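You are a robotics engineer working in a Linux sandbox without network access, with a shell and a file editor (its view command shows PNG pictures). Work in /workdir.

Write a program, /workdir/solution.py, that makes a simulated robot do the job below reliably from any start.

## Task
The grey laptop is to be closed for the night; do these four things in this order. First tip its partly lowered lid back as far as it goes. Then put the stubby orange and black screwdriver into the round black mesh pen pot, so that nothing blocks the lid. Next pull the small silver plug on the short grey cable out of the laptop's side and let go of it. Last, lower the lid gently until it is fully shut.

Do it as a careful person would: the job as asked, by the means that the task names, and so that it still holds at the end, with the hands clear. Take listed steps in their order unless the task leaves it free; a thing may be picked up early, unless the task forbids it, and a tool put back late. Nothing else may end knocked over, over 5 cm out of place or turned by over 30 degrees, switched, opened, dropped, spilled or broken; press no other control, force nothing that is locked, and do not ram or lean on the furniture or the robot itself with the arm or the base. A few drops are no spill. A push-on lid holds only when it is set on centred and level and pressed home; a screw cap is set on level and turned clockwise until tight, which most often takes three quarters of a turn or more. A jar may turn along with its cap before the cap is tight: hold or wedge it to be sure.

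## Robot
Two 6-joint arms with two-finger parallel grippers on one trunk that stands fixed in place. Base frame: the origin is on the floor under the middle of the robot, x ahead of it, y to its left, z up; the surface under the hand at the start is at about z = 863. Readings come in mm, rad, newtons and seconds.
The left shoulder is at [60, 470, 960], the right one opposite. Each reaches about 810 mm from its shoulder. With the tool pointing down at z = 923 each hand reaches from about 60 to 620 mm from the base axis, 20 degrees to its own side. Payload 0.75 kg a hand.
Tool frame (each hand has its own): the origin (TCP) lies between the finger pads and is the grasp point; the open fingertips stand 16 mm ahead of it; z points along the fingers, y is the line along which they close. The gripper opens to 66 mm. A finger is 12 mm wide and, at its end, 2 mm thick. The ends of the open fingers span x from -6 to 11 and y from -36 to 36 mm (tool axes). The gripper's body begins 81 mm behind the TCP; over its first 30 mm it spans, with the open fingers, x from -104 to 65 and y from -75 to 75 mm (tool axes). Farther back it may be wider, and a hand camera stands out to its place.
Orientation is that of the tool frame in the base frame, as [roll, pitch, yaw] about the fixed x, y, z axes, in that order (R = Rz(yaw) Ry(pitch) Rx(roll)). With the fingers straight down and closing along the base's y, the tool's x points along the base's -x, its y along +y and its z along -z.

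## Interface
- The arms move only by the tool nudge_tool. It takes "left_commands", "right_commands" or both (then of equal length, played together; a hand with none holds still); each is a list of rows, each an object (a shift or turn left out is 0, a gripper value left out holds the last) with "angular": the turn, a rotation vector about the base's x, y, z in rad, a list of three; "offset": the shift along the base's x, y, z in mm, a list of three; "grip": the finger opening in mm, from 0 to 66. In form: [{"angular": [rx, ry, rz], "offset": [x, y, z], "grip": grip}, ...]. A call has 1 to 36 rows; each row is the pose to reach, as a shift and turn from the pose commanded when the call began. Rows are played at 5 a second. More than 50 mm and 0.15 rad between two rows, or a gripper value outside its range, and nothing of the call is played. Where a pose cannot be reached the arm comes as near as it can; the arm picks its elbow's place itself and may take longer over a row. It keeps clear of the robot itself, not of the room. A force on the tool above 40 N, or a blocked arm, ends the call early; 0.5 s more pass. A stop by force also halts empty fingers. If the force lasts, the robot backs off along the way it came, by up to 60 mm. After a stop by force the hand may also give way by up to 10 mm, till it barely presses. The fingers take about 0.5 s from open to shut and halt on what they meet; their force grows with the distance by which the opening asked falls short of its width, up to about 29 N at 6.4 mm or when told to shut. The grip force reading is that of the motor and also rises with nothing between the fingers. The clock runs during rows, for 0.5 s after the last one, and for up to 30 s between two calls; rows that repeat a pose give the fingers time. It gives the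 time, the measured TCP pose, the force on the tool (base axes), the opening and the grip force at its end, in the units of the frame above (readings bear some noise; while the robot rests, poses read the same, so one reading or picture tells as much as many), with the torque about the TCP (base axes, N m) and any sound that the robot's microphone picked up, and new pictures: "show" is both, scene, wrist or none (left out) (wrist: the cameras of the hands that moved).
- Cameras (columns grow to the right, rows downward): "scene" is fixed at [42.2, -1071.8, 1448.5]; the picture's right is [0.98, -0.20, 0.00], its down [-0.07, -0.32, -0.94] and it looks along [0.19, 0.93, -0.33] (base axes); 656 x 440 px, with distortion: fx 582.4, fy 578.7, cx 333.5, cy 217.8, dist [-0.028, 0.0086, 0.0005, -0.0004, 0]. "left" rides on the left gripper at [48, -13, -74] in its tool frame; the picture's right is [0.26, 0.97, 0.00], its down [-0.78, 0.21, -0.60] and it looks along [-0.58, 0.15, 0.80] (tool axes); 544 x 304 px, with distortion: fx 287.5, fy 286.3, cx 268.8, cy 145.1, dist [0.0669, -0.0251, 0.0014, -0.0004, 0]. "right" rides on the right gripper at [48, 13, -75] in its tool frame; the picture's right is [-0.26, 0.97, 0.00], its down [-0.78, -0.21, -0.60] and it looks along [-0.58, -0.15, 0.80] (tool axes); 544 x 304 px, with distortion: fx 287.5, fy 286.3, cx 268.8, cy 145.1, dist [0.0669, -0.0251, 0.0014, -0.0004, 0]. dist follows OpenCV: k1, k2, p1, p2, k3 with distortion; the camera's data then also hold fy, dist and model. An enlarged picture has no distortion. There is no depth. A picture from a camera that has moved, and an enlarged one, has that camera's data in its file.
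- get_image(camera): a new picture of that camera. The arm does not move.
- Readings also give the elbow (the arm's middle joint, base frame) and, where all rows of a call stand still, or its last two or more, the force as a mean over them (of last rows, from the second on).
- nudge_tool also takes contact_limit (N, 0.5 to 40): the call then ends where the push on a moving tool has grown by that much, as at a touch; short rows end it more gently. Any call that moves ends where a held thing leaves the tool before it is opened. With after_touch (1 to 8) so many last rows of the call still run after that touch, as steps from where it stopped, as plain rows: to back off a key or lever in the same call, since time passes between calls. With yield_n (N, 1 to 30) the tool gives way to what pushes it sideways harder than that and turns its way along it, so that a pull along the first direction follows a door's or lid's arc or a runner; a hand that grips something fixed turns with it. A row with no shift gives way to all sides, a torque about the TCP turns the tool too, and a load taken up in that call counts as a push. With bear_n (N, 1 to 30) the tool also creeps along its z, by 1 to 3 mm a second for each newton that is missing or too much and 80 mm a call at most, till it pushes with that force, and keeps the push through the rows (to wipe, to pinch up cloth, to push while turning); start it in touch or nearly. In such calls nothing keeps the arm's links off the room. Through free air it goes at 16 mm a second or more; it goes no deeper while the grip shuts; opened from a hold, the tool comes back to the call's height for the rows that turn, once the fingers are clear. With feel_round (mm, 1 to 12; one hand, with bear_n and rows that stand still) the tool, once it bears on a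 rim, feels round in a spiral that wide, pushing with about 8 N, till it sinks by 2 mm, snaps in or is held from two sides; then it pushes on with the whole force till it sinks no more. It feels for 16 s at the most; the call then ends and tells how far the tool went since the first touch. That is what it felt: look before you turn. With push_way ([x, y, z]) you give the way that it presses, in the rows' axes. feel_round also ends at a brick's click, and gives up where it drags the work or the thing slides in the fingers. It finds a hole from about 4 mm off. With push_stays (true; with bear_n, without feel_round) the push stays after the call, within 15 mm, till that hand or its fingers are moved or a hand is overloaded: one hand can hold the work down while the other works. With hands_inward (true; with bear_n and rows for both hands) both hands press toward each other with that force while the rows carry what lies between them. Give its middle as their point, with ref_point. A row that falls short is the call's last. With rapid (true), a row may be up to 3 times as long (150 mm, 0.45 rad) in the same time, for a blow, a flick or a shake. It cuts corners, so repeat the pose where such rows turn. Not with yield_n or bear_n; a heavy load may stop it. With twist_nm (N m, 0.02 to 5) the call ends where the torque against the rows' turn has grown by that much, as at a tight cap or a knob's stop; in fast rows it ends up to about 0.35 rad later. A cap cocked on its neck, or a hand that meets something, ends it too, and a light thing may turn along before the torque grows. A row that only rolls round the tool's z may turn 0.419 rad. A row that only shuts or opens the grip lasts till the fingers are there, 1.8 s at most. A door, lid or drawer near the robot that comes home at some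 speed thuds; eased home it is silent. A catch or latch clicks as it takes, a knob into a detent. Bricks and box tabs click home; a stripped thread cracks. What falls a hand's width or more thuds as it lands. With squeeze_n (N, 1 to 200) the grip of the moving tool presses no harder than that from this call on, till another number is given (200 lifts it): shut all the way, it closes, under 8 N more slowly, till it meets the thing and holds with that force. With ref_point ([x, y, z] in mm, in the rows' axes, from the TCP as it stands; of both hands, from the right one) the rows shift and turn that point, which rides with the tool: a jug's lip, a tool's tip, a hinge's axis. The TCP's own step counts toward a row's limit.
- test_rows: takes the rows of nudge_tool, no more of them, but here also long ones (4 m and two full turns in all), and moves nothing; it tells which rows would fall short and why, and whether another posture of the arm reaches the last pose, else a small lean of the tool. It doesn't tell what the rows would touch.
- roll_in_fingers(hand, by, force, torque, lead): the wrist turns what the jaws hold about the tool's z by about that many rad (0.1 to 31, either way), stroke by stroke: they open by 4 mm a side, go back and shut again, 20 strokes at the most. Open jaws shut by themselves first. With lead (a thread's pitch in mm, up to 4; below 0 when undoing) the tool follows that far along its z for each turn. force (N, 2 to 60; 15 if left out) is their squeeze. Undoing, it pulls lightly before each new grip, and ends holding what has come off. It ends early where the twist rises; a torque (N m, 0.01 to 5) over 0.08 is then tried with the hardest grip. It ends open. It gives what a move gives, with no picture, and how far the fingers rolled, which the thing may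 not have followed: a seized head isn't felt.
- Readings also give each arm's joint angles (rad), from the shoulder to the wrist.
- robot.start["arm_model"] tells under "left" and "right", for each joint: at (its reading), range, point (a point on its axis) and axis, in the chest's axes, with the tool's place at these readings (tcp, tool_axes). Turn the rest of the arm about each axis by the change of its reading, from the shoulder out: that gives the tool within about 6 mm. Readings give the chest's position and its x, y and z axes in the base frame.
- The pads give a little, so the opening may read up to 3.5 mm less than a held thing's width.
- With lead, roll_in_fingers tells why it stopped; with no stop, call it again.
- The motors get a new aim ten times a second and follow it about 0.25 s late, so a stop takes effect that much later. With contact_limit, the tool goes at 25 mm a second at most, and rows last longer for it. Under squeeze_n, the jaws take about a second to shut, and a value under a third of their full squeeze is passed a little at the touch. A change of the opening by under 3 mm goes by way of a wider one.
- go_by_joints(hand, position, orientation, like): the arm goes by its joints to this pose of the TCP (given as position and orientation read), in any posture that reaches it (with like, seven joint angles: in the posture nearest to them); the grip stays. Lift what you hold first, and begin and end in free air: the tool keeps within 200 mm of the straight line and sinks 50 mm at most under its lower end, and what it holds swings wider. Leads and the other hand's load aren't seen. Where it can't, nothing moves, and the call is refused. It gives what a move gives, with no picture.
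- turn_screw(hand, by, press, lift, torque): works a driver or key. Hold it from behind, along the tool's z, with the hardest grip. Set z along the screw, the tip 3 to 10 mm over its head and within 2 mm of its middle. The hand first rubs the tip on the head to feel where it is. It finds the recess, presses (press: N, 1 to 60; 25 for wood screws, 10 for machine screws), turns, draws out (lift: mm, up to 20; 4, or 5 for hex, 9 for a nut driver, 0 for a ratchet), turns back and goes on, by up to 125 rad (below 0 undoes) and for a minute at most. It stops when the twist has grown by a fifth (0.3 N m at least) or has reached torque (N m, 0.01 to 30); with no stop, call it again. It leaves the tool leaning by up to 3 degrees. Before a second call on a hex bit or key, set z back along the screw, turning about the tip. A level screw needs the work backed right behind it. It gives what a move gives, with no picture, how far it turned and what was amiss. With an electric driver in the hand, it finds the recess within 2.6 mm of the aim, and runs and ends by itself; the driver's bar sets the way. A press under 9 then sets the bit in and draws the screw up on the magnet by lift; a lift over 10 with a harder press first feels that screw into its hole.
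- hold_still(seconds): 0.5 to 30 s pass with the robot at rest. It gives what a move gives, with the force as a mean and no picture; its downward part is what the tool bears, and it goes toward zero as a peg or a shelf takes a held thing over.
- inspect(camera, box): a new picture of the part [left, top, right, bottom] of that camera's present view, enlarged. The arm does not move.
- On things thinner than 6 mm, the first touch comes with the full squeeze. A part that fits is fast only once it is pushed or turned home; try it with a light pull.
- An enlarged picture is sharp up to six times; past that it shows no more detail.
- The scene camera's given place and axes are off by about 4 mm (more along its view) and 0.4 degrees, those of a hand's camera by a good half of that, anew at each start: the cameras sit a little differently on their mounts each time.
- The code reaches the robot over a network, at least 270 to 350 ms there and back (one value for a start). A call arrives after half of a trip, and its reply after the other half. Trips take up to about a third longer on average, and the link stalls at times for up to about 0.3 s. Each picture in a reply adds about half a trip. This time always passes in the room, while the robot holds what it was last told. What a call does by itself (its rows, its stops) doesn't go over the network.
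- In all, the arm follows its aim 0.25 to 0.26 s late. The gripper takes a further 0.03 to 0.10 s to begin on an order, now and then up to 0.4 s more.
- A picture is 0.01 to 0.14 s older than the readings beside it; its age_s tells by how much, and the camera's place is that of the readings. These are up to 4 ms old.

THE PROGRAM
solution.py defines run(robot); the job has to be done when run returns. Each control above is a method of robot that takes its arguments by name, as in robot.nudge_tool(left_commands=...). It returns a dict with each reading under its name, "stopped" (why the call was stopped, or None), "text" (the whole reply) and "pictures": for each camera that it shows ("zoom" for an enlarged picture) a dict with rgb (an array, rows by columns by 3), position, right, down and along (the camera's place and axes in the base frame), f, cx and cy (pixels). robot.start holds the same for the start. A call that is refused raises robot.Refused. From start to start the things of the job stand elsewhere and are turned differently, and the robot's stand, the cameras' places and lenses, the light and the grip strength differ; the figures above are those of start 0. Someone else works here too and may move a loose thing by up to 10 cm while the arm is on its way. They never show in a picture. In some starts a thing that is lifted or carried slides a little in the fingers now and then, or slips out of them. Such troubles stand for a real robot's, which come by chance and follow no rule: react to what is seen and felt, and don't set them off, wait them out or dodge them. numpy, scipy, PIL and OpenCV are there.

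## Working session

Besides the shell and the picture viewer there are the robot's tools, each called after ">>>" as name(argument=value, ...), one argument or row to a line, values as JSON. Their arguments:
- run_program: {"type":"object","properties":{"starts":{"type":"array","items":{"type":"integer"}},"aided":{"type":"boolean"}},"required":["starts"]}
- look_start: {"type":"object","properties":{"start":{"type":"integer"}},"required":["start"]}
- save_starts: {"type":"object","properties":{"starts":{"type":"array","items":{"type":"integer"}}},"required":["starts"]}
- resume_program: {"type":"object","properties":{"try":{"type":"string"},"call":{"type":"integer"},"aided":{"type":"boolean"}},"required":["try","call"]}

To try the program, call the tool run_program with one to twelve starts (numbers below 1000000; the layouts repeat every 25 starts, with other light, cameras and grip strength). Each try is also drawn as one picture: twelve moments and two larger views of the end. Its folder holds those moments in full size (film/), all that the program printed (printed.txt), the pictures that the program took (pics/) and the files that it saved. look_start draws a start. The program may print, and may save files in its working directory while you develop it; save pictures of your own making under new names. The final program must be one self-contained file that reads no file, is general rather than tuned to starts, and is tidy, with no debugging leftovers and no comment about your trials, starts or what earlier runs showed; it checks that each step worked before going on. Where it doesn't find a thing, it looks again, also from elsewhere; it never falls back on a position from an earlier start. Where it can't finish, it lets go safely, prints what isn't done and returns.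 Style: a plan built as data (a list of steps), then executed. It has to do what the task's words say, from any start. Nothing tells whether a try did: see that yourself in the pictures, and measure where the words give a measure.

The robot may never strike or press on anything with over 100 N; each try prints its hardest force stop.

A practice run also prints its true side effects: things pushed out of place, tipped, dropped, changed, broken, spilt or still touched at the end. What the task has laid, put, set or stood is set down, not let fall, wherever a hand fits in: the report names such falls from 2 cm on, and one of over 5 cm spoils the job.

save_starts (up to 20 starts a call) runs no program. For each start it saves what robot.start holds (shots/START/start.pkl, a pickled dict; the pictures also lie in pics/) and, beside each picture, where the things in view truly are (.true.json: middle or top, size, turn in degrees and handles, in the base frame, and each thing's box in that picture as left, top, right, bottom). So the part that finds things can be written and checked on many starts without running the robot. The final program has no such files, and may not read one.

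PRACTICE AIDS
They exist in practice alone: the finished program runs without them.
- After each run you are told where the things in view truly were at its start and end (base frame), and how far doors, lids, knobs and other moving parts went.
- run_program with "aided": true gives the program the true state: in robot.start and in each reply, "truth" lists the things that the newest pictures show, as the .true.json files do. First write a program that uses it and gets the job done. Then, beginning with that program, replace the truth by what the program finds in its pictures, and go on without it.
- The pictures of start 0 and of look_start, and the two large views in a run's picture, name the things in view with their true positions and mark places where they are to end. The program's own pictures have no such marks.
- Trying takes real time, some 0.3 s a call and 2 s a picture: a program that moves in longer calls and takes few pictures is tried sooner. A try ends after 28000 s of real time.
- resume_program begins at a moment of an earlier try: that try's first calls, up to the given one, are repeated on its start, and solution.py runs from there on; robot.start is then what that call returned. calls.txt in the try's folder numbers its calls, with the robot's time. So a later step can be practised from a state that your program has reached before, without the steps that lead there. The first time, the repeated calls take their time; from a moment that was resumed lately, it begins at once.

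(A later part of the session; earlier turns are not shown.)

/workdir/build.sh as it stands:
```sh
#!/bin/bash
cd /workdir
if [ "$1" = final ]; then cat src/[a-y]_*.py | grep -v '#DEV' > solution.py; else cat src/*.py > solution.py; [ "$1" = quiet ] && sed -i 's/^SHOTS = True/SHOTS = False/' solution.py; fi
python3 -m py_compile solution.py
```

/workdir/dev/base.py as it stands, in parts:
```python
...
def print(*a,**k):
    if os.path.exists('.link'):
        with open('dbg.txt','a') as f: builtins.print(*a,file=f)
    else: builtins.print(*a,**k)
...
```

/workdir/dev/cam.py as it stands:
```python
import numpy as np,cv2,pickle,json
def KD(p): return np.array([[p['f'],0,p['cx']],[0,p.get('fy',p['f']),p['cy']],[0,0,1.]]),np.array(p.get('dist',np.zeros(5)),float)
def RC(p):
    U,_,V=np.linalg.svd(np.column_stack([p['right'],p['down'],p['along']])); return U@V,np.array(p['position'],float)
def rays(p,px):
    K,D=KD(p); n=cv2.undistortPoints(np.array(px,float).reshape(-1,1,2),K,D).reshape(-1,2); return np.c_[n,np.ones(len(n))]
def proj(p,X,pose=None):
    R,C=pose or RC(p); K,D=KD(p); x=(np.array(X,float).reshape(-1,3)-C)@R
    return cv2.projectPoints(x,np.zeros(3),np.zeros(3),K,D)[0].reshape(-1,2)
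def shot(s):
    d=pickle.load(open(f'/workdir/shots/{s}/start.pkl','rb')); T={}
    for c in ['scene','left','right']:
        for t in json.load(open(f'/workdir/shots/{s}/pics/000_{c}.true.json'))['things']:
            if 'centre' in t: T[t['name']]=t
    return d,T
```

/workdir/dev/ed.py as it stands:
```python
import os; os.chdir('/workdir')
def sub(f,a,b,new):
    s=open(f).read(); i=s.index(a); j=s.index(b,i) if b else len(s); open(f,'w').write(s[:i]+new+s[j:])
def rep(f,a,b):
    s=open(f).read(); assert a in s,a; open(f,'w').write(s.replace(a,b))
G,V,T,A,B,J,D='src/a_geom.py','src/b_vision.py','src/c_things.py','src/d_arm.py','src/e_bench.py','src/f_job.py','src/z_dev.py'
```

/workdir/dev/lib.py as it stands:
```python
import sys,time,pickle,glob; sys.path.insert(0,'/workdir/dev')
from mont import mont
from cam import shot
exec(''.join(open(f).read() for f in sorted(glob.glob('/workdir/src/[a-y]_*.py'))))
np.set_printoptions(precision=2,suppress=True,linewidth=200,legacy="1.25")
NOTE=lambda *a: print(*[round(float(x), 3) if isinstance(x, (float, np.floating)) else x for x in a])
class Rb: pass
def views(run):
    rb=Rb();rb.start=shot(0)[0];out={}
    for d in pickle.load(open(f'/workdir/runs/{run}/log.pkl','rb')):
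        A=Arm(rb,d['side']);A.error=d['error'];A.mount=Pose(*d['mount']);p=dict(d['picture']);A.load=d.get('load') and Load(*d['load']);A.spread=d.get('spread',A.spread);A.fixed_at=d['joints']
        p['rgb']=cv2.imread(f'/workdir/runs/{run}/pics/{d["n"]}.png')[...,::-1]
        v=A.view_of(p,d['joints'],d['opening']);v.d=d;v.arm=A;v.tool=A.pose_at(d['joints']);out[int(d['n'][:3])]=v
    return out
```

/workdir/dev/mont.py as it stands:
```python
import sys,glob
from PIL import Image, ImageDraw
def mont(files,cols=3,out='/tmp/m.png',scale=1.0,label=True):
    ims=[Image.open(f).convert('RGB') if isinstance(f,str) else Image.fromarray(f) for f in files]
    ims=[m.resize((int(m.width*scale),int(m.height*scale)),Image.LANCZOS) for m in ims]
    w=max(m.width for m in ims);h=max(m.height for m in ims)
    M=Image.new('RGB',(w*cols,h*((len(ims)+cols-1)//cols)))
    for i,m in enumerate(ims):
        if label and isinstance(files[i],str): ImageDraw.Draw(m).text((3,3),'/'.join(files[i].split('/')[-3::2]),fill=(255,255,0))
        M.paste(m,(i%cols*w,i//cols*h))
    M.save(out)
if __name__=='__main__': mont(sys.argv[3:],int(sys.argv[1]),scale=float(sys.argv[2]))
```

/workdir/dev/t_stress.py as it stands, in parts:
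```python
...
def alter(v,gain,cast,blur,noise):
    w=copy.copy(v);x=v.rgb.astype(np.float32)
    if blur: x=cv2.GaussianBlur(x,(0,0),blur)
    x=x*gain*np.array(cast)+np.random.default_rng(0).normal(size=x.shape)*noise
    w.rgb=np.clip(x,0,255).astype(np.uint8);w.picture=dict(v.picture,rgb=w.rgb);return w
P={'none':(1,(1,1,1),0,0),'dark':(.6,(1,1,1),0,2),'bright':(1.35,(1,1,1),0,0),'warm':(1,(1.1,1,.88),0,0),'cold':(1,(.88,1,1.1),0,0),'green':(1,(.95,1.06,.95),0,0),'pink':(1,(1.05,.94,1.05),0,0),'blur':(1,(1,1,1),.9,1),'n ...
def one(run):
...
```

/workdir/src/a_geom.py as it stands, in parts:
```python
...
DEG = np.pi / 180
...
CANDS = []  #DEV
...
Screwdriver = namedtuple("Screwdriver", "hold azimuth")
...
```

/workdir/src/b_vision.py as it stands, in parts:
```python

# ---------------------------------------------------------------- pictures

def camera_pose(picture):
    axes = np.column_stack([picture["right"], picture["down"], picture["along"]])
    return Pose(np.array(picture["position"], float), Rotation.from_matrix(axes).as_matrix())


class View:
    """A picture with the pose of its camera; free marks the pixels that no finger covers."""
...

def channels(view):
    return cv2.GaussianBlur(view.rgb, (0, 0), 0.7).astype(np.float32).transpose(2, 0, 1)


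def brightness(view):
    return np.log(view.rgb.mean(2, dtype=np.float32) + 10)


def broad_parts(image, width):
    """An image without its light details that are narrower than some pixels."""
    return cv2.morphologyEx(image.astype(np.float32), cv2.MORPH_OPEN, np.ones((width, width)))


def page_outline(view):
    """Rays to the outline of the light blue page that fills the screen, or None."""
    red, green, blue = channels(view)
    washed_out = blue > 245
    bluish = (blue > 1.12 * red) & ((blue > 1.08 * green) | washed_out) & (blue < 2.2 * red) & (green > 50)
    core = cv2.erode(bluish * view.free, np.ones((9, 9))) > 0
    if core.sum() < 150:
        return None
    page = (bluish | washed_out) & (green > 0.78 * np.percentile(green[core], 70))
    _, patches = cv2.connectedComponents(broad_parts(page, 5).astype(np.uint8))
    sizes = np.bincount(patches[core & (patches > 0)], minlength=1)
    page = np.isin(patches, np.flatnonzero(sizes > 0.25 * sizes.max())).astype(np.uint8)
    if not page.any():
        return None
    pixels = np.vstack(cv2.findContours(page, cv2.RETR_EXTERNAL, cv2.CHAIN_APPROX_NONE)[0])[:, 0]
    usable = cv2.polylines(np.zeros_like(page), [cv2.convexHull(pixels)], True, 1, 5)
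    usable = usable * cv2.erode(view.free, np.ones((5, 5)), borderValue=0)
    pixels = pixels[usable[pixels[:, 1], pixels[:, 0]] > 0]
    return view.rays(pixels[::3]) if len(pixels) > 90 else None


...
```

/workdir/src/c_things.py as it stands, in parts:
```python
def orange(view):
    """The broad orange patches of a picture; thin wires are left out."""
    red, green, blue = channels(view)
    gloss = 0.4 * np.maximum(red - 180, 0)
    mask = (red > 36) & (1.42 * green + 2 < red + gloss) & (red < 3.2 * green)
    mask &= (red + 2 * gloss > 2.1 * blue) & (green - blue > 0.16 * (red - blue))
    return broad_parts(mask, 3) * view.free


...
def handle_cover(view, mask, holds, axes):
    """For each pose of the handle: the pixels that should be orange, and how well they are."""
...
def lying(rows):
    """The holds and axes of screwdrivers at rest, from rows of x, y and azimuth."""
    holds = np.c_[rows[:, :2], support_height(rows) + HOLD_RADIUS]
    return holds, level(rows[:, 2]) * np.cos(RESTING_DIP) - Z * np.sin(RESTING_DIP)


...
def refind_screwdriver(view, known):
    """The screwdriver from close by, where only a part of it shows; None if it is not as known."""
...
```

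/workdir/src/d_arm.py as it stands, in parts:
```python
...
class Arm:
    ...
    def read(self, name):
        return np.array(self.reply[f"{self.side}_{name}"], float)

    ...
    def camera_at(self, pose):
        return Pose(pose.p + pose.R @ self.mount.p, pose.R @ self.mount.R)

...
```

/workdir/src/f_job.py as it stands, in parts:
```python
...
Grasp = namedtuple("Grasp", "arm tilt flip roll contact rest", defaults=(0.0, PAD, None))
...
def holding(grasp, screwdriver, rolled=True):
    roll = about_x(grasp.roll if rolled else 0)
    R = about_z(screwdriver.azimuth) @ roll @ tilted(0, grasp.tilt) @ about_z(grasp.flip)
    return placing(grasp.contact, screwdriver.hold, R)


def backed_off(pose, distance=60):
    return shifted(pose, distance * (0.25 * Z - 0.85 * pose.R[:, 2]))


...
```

>>> save_starts(
  starts=[440,441,442,443,444,445,446,447,448,449,450,451,452,453,454,455,456,457,458,459],
)

```text
shots/440: start.pkl, pics/000_scene.true.json, pics/000_right.true.json, pics/000_left.true.json
shots/441: start.pkl, pics/000_scene.true.json, pics/000_right.true.json, pics/000_left.true.json
shots/442: start.pkl, pics/000_scene.true.json, pics/000_right.true.json, pics/000_left.true.json
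shots/443: start.pkl, pics/000_scene.true.json, pics/000_right.true.json, pics/000_left.true.json
shots/444: start.pkl, pics/000_scene.true.json, pics/000_right.true.json, pics/000_left.true.json
shots/445: start.pkl, pics/000_scene.true.json, pics/000_right.true.json, pics/000_left.true.json
shots/446: start.pkl, pics/000_scene.true.json, pics/000_right.true.json, pics/000_left.true.json
shots/447: start.pkl, pics/000_scene.true.json, pics/000_right.true.json, pics/000_left.true.json
shots/448: start.pkl, pics/000_scene.true.json, pics/000_right.true.json, pics/000_left.true.json
shots/449: start.pkl, pics/000_scene.true.json, pics/000_right.true.json, pics/000_left.true.json
shots/450: start.pkl, pics/000_scene.true.json, pics/000_right.true.json, pics/000_left.true.json
shots/451: start.pkl, pics/000_scene.true.json, pics/000_right.true.json, pics/000_left.true.json
shots/452: start.pkl, pics/000_scene.true.json, pics/000_right.true.json, pics/000_left.true.json
shots/453: start.pkl, pics/000_scene.true.json, pics/000_right.true.json, pics/000_left.true.json
shots/454: start.pkl, pics/000_scene.true.json, pics/000_right.true.json, pics/000_left.true.json
shots/455: start.pkl, pics/000_scene.true.json, pics/000_right.true.json, pics/000_left.true.json
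shots/456: start.pkl, pics/000_scene.true.json, pics/000_right.true.json, pics/000_left.true.json
shots/457: start.pkl, pics/000_scene.true.json, pics/000_right.true.json, pics/000_left.true.json
shots/458: start.pkl, pics/000_scene.true.json, pics/000_right.true.json, pics/000_left.true.json
shots/459: start.pkl, pics/000_scene.true.json, pics/000_right.true.json, pics/000_left.true.json
```

>>> save_starts(
  starts=[460,461,462,463,464,465,466,467,468,469,470,471,472,473,474,475,476,477,478,479],
)

```text
shots/460: start.pkl, pics/000_scene.true.json, pics/000_right.true.json, pics/000_left.true.json
shots/461: start.pkl, pics/000_scene.true.json, pics/000_right.true.json, pics/000_left.true.json
shots/462: start.pkl, pics/000_scene.true.json, pics/000_right.true.json, pics/000_left.true.json
shots/463: start.pkl, pics/000_scene.true.json, pics/000_right.true.json, pics/000_left.true.json
shots/464: start.pkl, pics/000_scene.true.json, pics/000_right.true.json, pics/000_left.true.json
shots/465: start.pkl, pics/000_scene.true.json, pics/000_right.true.json, pics/000_left.true.json
shots/466: start.pkl, pics/000_scene.true.json, pics/000_right.true.json, pics/000_left.true.json
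shots/467: start.pkl, pics/000_scene.true.json, pics/000_right.true.json, pics/000_left.true.json
shots/468: start.pkl, pics/000_scene.true.json, pics/000_right.true.json, pics/000_left.true.json
shots/469: start.pkl, pics/000_scene.true.json, pics/000_right.true.json, pics/000_left.true.json
shots/470: start.pkl, pics/000_scene.true.json, pics/000_right.true.json, pics/000_left.true.json
shots/471: start.pkl, pics/000_scene.true.json, pics/000_right.true.json, pics/000_left.true.json
shots/472: start.pkl, pics/000_scene.true.json, pics/000_right.true.json, pics/000_left.true.json
shots/473: start.pkl, pics/000_scene.true.json, pics/000_right.true.json, pics/000_left.true.json
shots/474: start.pkl, pics/000_scene.true.json, pics/000_right.true.json, pics/000_left.true.json
shots/475: start.pkl, pics/000_scene.true.json, pics/000_right.true.json, pics/000_left.true.json
shots/476: start.pkl, pics/000_scene.true.json, pics/000_right.true.json, pics/000_left.true.json
shots/477: start.pkl, pics/000_scene.true.json, pics/000_right.true.json, pics/000_left.true.json
shots/478: start.pkl, pics/000_scene.true.json, pics/000_right.true.json, pics/000_left.true.json
shots/479: start.pkl, pics/000_scene.true.json, pics/000_right.true.json, pics/000_left.true.json
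```

>>> save_starts(
  starts=[480,481,482,483,484,485,486,487,488,489,490,491,492,493,494,495,496,497,306,325],
)

```text
shots/480: start.pkl, pics/000_scene.true.json, pics/000_right.true.json, pics/000_left.true.json
shots/481: start.pkl, pics/000_scene.true.json, pics/000_right.true.json, pics/000_left.true.json
shots/482: start.pkl, pics/000_scene.true.json, pics/000_right.true.json, pics/000_left.true.json
shots/483: start.pkl, pics/000_scene.true.json, pics/000_right.true.json, pics/000_left.true.json
shots/484: start.pkl, pics/000_scene.true.json, pics/000_right.true.json, pics/000_left.true.json
shots/485: start.pkl, pics/000_scene.true.json, pics/000_right.true.json, pics/000_left.true.json
shots/486: start.pkl, pics/000_scene.true.json, pics/000_right.true.json, pics/000_left.true.json
shots/487: start.pkl, pics/000_scene.true.json, pics/000_right.true.json, pics/000_left.true.json
shots/488: start.pkl, pics/000_scene.true.json, pics/000_right.true.json, pics/000_left.true.json
shots/489: start.pkl, pics/000_scene.true.json, pics/000_right.true.json, pics/000_left.true.json
shots/490: start.pkl, pics/000_scene.true.json, pics/000_right.true.json, pics/000_left.true.json
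shots/491: start.pkl, pics/000_scene.true.json, pics/000_right.true.json, pics/000_left.true.json
shots/492: start.pkl, pics/000_scene.true.json, pics/000_right.true.json, pics/000_left.true.json
shots/493: start.pkl, pics/000_scene.true.json, pics/000_right.true.json, pics/000_left.true.json
shots/494: start.pkl, pics/000_scene.true.json, pics/000_right.true.json, pics/000_left.true.json
shots/495: start.pkl, pics/000_scene.true.json, pics/000_right.true.json, pics/000_left.true.json
shots/496: start.pkl, pics/000_scene.true.json, pics/000_right.true.json, pics/000_left.true.json
shots/497: start.pkl, pics/000_scene.true.json, pics/000_right.true.json, pics/000_left.true.json
shots/306: start.pkl, pics/000_scene.true.json, pics/000_right.true.json, pics/000_left.true.json
shots/325: start.pkl, pics/000_scene.true.json, pics/000_right.true.json, pics/000_left.true.json
```

```bash
cd /workdir && cat > dev/t_cams.py <<'E'
exec(open('/workdir/dev/lib.py').read())
import os
ids=sorted(int(d) for d in os.listdir('/workdir/shots'))
for cam in('left','right','scene'):
    rows=[]
    for i in ids:
        p=pickle.load(open(f'/workdir/shots/{i}/start.pkl','rb'))['pictures'][cam];v=View(p,camera_pose(p))
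        r,g,b=channels(v)+1
        ok=(g>20)&(np.maximum(r,b)<250)&(b<1.4*r)&(r<1.6*b)
        G=v.rgb[...,1].astype(np.float32);hp=G-cv2.GaussianBlur(G,(0,0),1);mp=cv2.GaussianBlur(G,(0,0),1)-cv2.GaussianBlur(G,(0,0),2)
        rows.append([np.median((r/g)[ok]),np.median((b/g)[ok]),g.mean(),np.percentile(g,15),np.median(abs(hp))*1.5,np.percentile(abs(hp),99.5)/np.percentile(abs(mp),99.5)])
    rows=np.array(rows);print(cam)
    for k,name in enumerate(('R/G','B/G','mean','p15','noise','sharp')):
        o=rows[:,k].argsort();print(f'  {name:6} med {np.median(rows[:,k]):.2f}',*[f'{ids[j]}:{rows[j,k]:.2f}' for j in o[:5]],'...',*[f'{ids[j]}:{rows[j,k]:.2f}' for j in o[-5:]])
E
OMP_NUM_THREADS=1 python3 dev/t_cams.py; cat dev/t_scene.py
```

```text
left
  R/G    med 1.11 325:0.98 483:1.04 404:1.04 204:1.04 469:1.05 ... 209:1.21 207:1.22 205:1.24 10:1.24 6:1.24
  B/G    med 0.83 487:0.75 207:0.77 209:0.78 205:0.78 442:0.78 ... 402:0.90 427:0.90 477:0.90 210:0.91 459:0.91
  mean   med 102.76 9:77.84 456:78.99 443:79.12 420:80.56 494:81.28 ... 412:125.02 219:125.96 12:127.61 401:130.04 11:135.04
  p15    med 30.00 494:19.00 9:25.00 449:25.00 462:25.00 493:25.00 ... 479:39.00 11:39.00 2:40.00 492:41.00 402:45.00
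  noise  med 1.25 422:0.66 8:0.68 1:0.69 449:0.71 482:0.71 ... 432:2.38 476:2.43 410:2.47 452:2.68 402:2.72
  sharp  med 1.03 429:0.68 487:0.69 219:0.69 23:0.70 413:0.70 ... 430:1.56 406:1.65 18:1.67 478:1.69 402:1.70
right
  R/G    med 1.10 453:0.97 430:1.02 423:1.02 454:1.03 206:1.04 ... 24:1.16 215:1.16 437:1.16 493:1.17 214:1.17
  B/G    med 0.90 429:0.83 214:0.84 7:0.85 493:0.85 215:0.85 ... 476:0.94 454:0.94 438:0.95 306:0.95 206:0.95
  mean   med 78.43 456:58.53 213:59.39 206:63.09 417:64.33 16:65.79 ... 481:92.03 429:95.23 407:96.25 219:99.23 306:104.17
  p15    med 32.00 417:24.00 20:25.00 475:25.00 409:25.00 493:25.00 ... 21:42.00 455:42.00 426:42.00 442:42.00 306:54.00
  noise  med 2.02 403:1.10 410:1.17 20:1.19 214:1.20 445:1.20 ... 456:3.40 11:3.42 468:3.58 408:3.58 17:3.61
  sharp  med 1.18 400:0.74 454:0.77 205:0.77 426:0.78 491:0.78 ... 422:1.87 479:1.89 425:1.91 401:1.93 480:1.96
scene
  R/G    med 1.10 423:1.02 428:1.02 406:1.04 466:1.04 454:1.04 ... 21:1.15 497:1.16 204:1.16 217:1.17 414:1.22
  B/G    med 0.86 209:0.81 468:0.81 416:0.82 437:0.82 6:0.82 ... 428:0.90 434:0.90 470:0.90 423:0.91 454:0.91
  mean   med 95.66 475:71.17 421:75.25 20:80.60 204:80.76 403:80.96 ... 419:113.61 464:116.38 431:117.66 476:128.28 468:131.94
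  p15    med 42.00 475:25.00 202:31.00 403:31.00 203:31.00 430:31.00 ... 456:53.00 431:55.00 476:55.00 464:56.00 468:61.00
  noise  med 1.66 438:0.99 464:1.01 406:1.04 483:1.04 19:1.05 ... 23:2.81 13:2.83 449:2.99 458:2.99 426:3.11
  sharp  med 1.36 441:0.99 485:1.03 19:1.04 420:1.05 457:1.07 ... 4:1.73 438:1.74 211:1.75 401:1.76 431:1.77
exec(open('/workdir/dev/lib.py').read())
from multiprocessing import Pool
import os
def one(s):
    d,T=shot(s);p=d['pictures']['scene'];f=find_laptop(View(p,camera_pose(p)),10)
    if 'laptop lid' not in T: T=shot(s%25)[1]
    h=np.array(T['laptop lid']['centre'])+[32,13.5,0]
    return (s,round(np.linalg.norm(h-p['position']))),f and [round(x) for x in(*(f[0].p-h)[:2],np.arctan2(f[0].R[1,0],f[0].R[0,0])/DEG-23,f[1]/DEG-70)]
R=Pool().map(one,sorted(map(int,os.listdir('/workdir/shots'))))
print(len(R),[r for r in R if r[1] is None or np.hypot(*r[1][:2])>18 or abs(r[1][2])>4])
```

```bash
cd /workdir && (time OMP_NUM_THREADS=1 python3 dev/t_scene.py) 2>&1 | cut -c1-1500; python3 - <<'E'
exec(open('dev/ed.py').read())
sub(V,"def channels(view):","def brightness(",'''def channels(view):
    """Red, green and blue without the camera's colour cast, which the greyish pixels give away."""
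    colours = cv2.GaussianBlur(view.rgb, (0, 0), 0.7).astype(np.float32)
    red, green, blue = colours.transpose(2, 0, 1)
    greyish = colours[(green > 20) & (colours.max(2) < CLIPPED) & (blue < 1.3 * red) & (red < 1.8 * blue)]
    if len(greyish):
        gains = LAMPLIT_GREY / np.median(greyish / greyish[:, 1:2], 0)
        colours = np.where(colours > CLIPPED, colours, np.minimum(colours * gains, CLIPPED))
    return colours.transpose(2, 0, 1)


''')
rep(V,"washed_out = blue > 245","washed_out = blue > CLIPPED")
rep(V,'''# ---------------------------------------------------------------- pictures

''','''# ---------------------------------------------------------------- pictures

LAMPLIT_GREY, CLIPPED = np.array([1.13, 1.0, 0.9]), 245


''')
E
OMP_NUM_THREADS=1 python3 dev/t_scene.py | cut -c1-1500
```

```text
145 [((21, 910), None), ((203, 1170), [-24, 70, -15, 4]), ((205, 1419), [-35, 49, -15, 3]), ((207, 1066), [5, 102, -5, 3]), ((411, 1015), [7, 20, 0, 1]), ((419, 2399), None), ((451, 1076), [5, 61, -3, 2]), ((464, 2430), None), ((476, 1293), [-16, -11, 0, 1]), ((493, 1403), [-2, -28, -1, 0])]

real	0m10.678s
user	0m19.723s
sys	0m0.299s
145 [((21, 910), None), ((203, 1170), [-21, 84, -14, 3]), ((205, 1419), [-35, 49, -15, 3]), ((207, 1066), [5, 102, -5, 3]), ((411, 1015), [7, 20, 0, 1]), ((419, 2399), None), ((451, 1076), [6, 64, -2, 2]), ((464, 2430), None), ((468, 1704), [-3, 18, 0, 1]), ((476, 1293), [-17, -16, 0, 0]), ((493, 1403), [-2, -29, -1, 0])]
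```

```bash
cd /workdir && time OMP_NUM_THREADS=1 python3 dev/t_stress.py 027 023_start306 022_start303 023_start312
```

```text
            none    dark  bright    warm    cold   green    pink    blur   noise
lid            0       0       0       0       0       0       0       0       0  of 52
pot            0       0       0       0       0       0       0       0       0  of 13
sd             0       0       2       0       0       0       0       0       0  of 21
refind         0       0       2       0       0       0       0       0       0  of 44
left           0       0       0       0       0       0       0       0       0  of 26
pot1           0       0       0       0       0       0       0       0       0  of 13
inpot          0       0       1       0       0       0       0       0       0  of 13
plug           0       0       0       0       0       0       0       0       0  of 56
fix            0       0       0       0       0       0       0       0       0  of 26
real	5m0.755s
user	8m39.305s
sys	0m27.482s
```

```bash
cd /workdir && python3 -c "
import pickle
print([r for r in pickle.load(open('/tmp/stress.pkl','rb')) if not r[2]])"; for d in runs/027*; do awk -v d=$d '/^grasp/{c=2;printf "%s %s %s %s:",substr(d,10),$2,$3,$4} /^screwdriver/&&c>0{printf " %s",$NF;c--;if(c==0)printf "\n"}' $d/dbg.txt; done; cat dev/t_close.py
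```

```text
[('sd', 'bright', False, '027_start21', 68), ('refind', 'bright', False, '027_start21', 76), ('sd', 'bright', False, '023_start306', 65), ('refind', 'bright', False, '023_start306', 69), ('inpot', 'bright', False, '023_start306', 93)]
start113 right 0.0 0.0: 0.911 0.923
start113 right 38.0 0.0: 0.927 0.951
start16 left 0.0 0.0: 0.897 0.901
start16 right 38.0 0.0: 0.943 0.943
start21 right 0.0 3.142: 0.779 0.728
start21 right 38.0 0.0: 0.936 0.941
start24 right 0.0 0.0: 0.892 0.897
start24 right 38.0 0.0: 0.903 0.912
start305 right 38.0 0.0: 0.925 0.918
start314 right 38.0 0.0: 0.924 0.937
start317 right -12.0 0.0: 0.893 0.898
start317 right 38.0 0.0: 0.931 0.941
start323 right 38.0 0.0: 0.933 0.941
start324 right 0.0 0.0: 0.0 0.999
start324 left 0.0 0.0: 0.902 0.907
start324 right 38.0 0.0: 0.939 0.941
start325 left 0.0 0.0: 0.885 0.929
start325 right 38.0 0.0: 0.951 0.948
exec(open('/workdir/dev/lib.py').read())
import re
from multiprocessing import Pool
NOTE=lambda *a:None
num=lambda s:[float(x) for x in re.findall(r'-?\d+\.?\d*(?:e-?\d+)?',s.replace('float64',''))]
def one(d):
    run=d.split('/')[-1];R=[]
    try: V=views(run);L=open(d+'/dbg.txt').read().split('\n')
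    except Exception: return []
    far=None;k=0
    for l in L:
        if l.startswith('  fix'): n=int(num(l)[0])
        if l.startswith('screwdriver'):
            if V[n].d['opening']>60:
                if 'None' not in l: x=num(l);far=Screwdriver(np.array(x[:3]),x[3])
            elif k<6:
                k+=1;CANDS.clear();refind_screwdriver(V[n],far);s,r=CANDS[-1]
                CANDS.clear();refind_screwdriver(V[n],far._replace(azimuth=far.azimuth+35*DEG));s2,r2=CANDS[-1]
                R.append((round(s,2),run,n,((r[:2]-far.hold[:2])@about_z(far.azimuth)[:2,:2]).round(1).tolist(),round((r[2]-far.azimuth)/DEG),round(s2,2),round((r2[2]-far.azimuth)/DEG)))
    return R
R=sorted(sum(Pool().map(one,sorted(glob.glob('/workdir/runs/01[3-9]*')+glob.glob('/workdir/runs/0[2-9]*'))),[]))
for r in R[:14]: print(r)
A=np.array([[r[0],*r[3],*r[4:]] for r in R if r[0]>.55]);print(len(A));print(np.percentile(A,[0,5,50,95,100],axis=0))
```

```bash
cd /workdir && cat > /tmp/a.py <<'E'
exec(open('/workdir/dev/t_stress.py').read().split("def one(")[0])
fs=[]
for run,n in (('027_start21',68),('027_start21',76),('023_start306',65),('023_start306',69),('023_start306',93)):
  for k in('none','bright'):
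    v0=views(run)[n];v=alter(v0,*P[k]);im=v.rgb.copy();m0=orange(v0)>0
    c=np.median(np.argwhere(m0),0).astype(int).clip([70,70],[233,473])
    miss=m0&(orange(v)==0)
    if miss.any(): print(run,n,m0.sum(),miss.sum(),np.percentile(channels(v)[:,miss],[10,50,90],axis=1).round().tolist())
    im=cv2.resize(im,None,fx=2,fy=2);cv2.drawContours(im,cv2.findContours(cv2.resize(orange(v),None,fx=2,fy=2).round().astype(np.uint8),cv2.RETR_LIST,1)[0],-1,(0,255,0))
    fs.append((k,im[2*c[0]-140:2*c[0]+140,2*c[1]-140:2*c[1]+140]))
cv2.imwrite('/tmp/m.png',np.vstack([np.hstack([i for kk,i in fs if kk==k]) for k in('none','bright')])[...,::-1])
E
python3 /tmp/a.py
```

```text
027_start21 68 882 243 [[244.0, 175.0, 109.0], [255.0, 213.0, 129.0], [255.0, 247.0, 174.0]]
027_start21 76 924 76 [[191.0, 133.0, 87.0], [254.0, 205.0, 114.0], [255.0, 222.0, 136.0]]
023_start306 65 1022 463 [[226.0, 157.0, 106.0], [255.0, 213.0, 128.0], [255.0, 244.0, 157.0]]
023_start306 69 3794 671 [[254.0, 202.0, 110.0], [255.0, 224.0, 126.0], [255.0, 251.0, 155.0]]
023_start306 93 1744 1260 [[213.0, 147.0, 95.0], [255.0, 227.0, 128.0], [255.0, 254.0, 147.0]]
```

View /tmp/m.png

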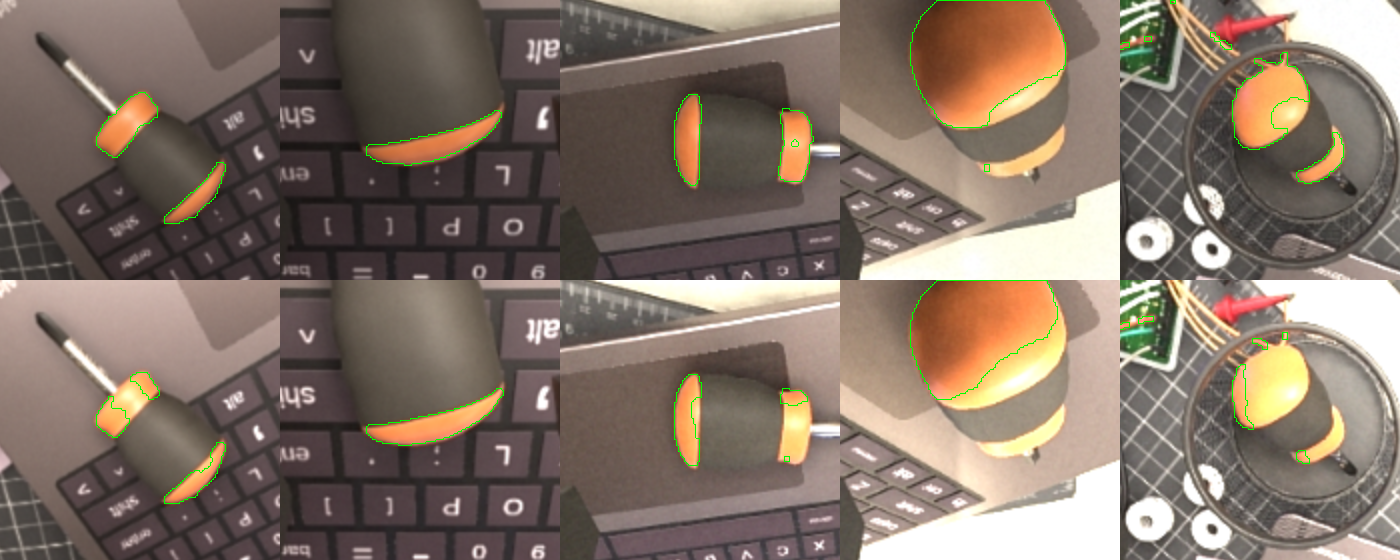

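```bash
cd /workdir && python3 - <<'E'
exec(open('dev/ed.py').read())
rep(T,'''    return broad_parts(mask, 3) * view.free''','''    washed_out = (red > CLIPPED) & (green > 150) & (blue < 0.7 * green)
    return broad_parts(mask | washed_out, 3) * view.free''')
E
python3 /tmp/a.py; cat > /tmp/b.py <<'E'
exec(open('/workdir/dev/t_stress.py').read().split("def one(")[0])
V=views('027_start21')
for n in (73,76):
  if n in V:
    for k in P:
        refind_screwdriver(alter(V[n],*P[k]),Screwdriver(np.array([-110.8,-78,30.8]),3.37));print(n,k,CANDS[-1])
E
python3 /tmp/b.py; grep "^screwdriver" runs/027_start21/dbg.txt | head -4
```

```text
027_start21 68 882 37 [[239.0, 182.0, 125.0], [255.0, 249.0, 177.0], [255.0, 254.0, 188.0]]
027_start21 76 924 20 [[171.0, 109.0, 81.0], [219.0, 158.0, 101.0], [246.0, 200.0, 134.0]]
023_start306 65 1028 102 [[176.0, 124.0, 86.0], [243.0, 194.0, 135.0], [255.0, 255.0, 181.0]]
023_start306 69 4122 205 [[245.0, 202.0, 136.0], [255.0, 255.0, 182.0], [255.0, 255.0, 198.0]]
023_start306 93 1938 426 [[157.0, 101.0, 69.0], [245.0, 198.0, 136.0], [255.0, 255.0, 188.0]]
76 none (0.7518958245518481, array([-109.8 ,  -80.  ,    3.44]))
76 dark (0.7525367146857783, array([-109.8 ,  -80.  ,    3.44]))
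76 bright (0.7683303479794732, array([-109.8 ,  -80.  ,    3.44]))
76 warm (0.7537580662042038, array([-109.8 ,  -80.  ,    3.44]))
76 cold (0.7492980579977226, array([-109.8 ,  -80.  ,    3.44]))
76 green (0.7542606355324025, array([-109.8 ,  -80.  ,    3.44]))
76 pink (0.7508672702519501, array([-109.8 ,  -80.  ,    3.44]))
76 blur (0.7556500019567981, array([-109.8 ,  -80.  ,    3.44]))
76 noise (0.7518143993495439, array([-109.8 ,  -80.  ,    3.44]))
screwdriver Screwdriver(hold=array([-110.25,  -79.96,   30.8 ]), azimuth=3.391125578789226) 1.011
screwdriver Screwdriver(hold=array([-109.94,  -80.16,   30.8 ]), azimuth=3.4161255787892264) 1.036
screwdriver Screwdriver(hold=array([-111.44,  -80.66,   30.8 ]), azimuth=3.39945891212256) 0.779
screwdriver Screwdriver(hold=array([-109.44,  -82.16,   30.8 ]), azimuth=3.4161255787892264) 0.728
```

```bash
cd /workdir && cat > /tmp/b.py <<'E'
exec(open('/workdir/dev/lib.py').read())
v0=views('027_start21')[76];A=v0.arm
sd=Screwdriver(np.array([-110.8,-78,30.8]),3.37)
for flip in (0,np.pi):
  for t in range(-60,61,12):
    out=[]
    for d in (60,45):
        p=backed_off(holding(Grasp(A,t*DEG,flip),sd),d);v=View(v0.picture,A.camera_at(p),v0.free)
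        out.append(int(handle_cover(v,v.free,*lying(np.array([[-110.8,-78,3.37]])))[0][0]))
    print(round(flip),t,out)
E
python3 /tmp/b.py | paste - - - - ; ./build.sh quiet
```

```text
0 -60 [2068, 2476]	0 -48 [1740, 2068]	0 -36 [1645, 1998]	0 -24 [1815, 2219]
0 -12 [2124, 2600]	0 0 [2558, 3128]	0 12 [3073, 3770]	0 24 [3422, 4476]
0 36 [3627, 5062]	0 48 [3890, 5412]	0 60 [3964, 5638]	3 -60 [1136, 3380]
3 -48 [561, 1760]	3 -36 [180, 1016]	3 -24 [112, 484]	3 -12 [234, 232]
3 0 [433, 455]	3 12 [723, 852]	3 24 [1157, 1392]	3 36 [1796, 2230]
3 48 [2731, 3238]	3 60 [3216, 3834]		
```

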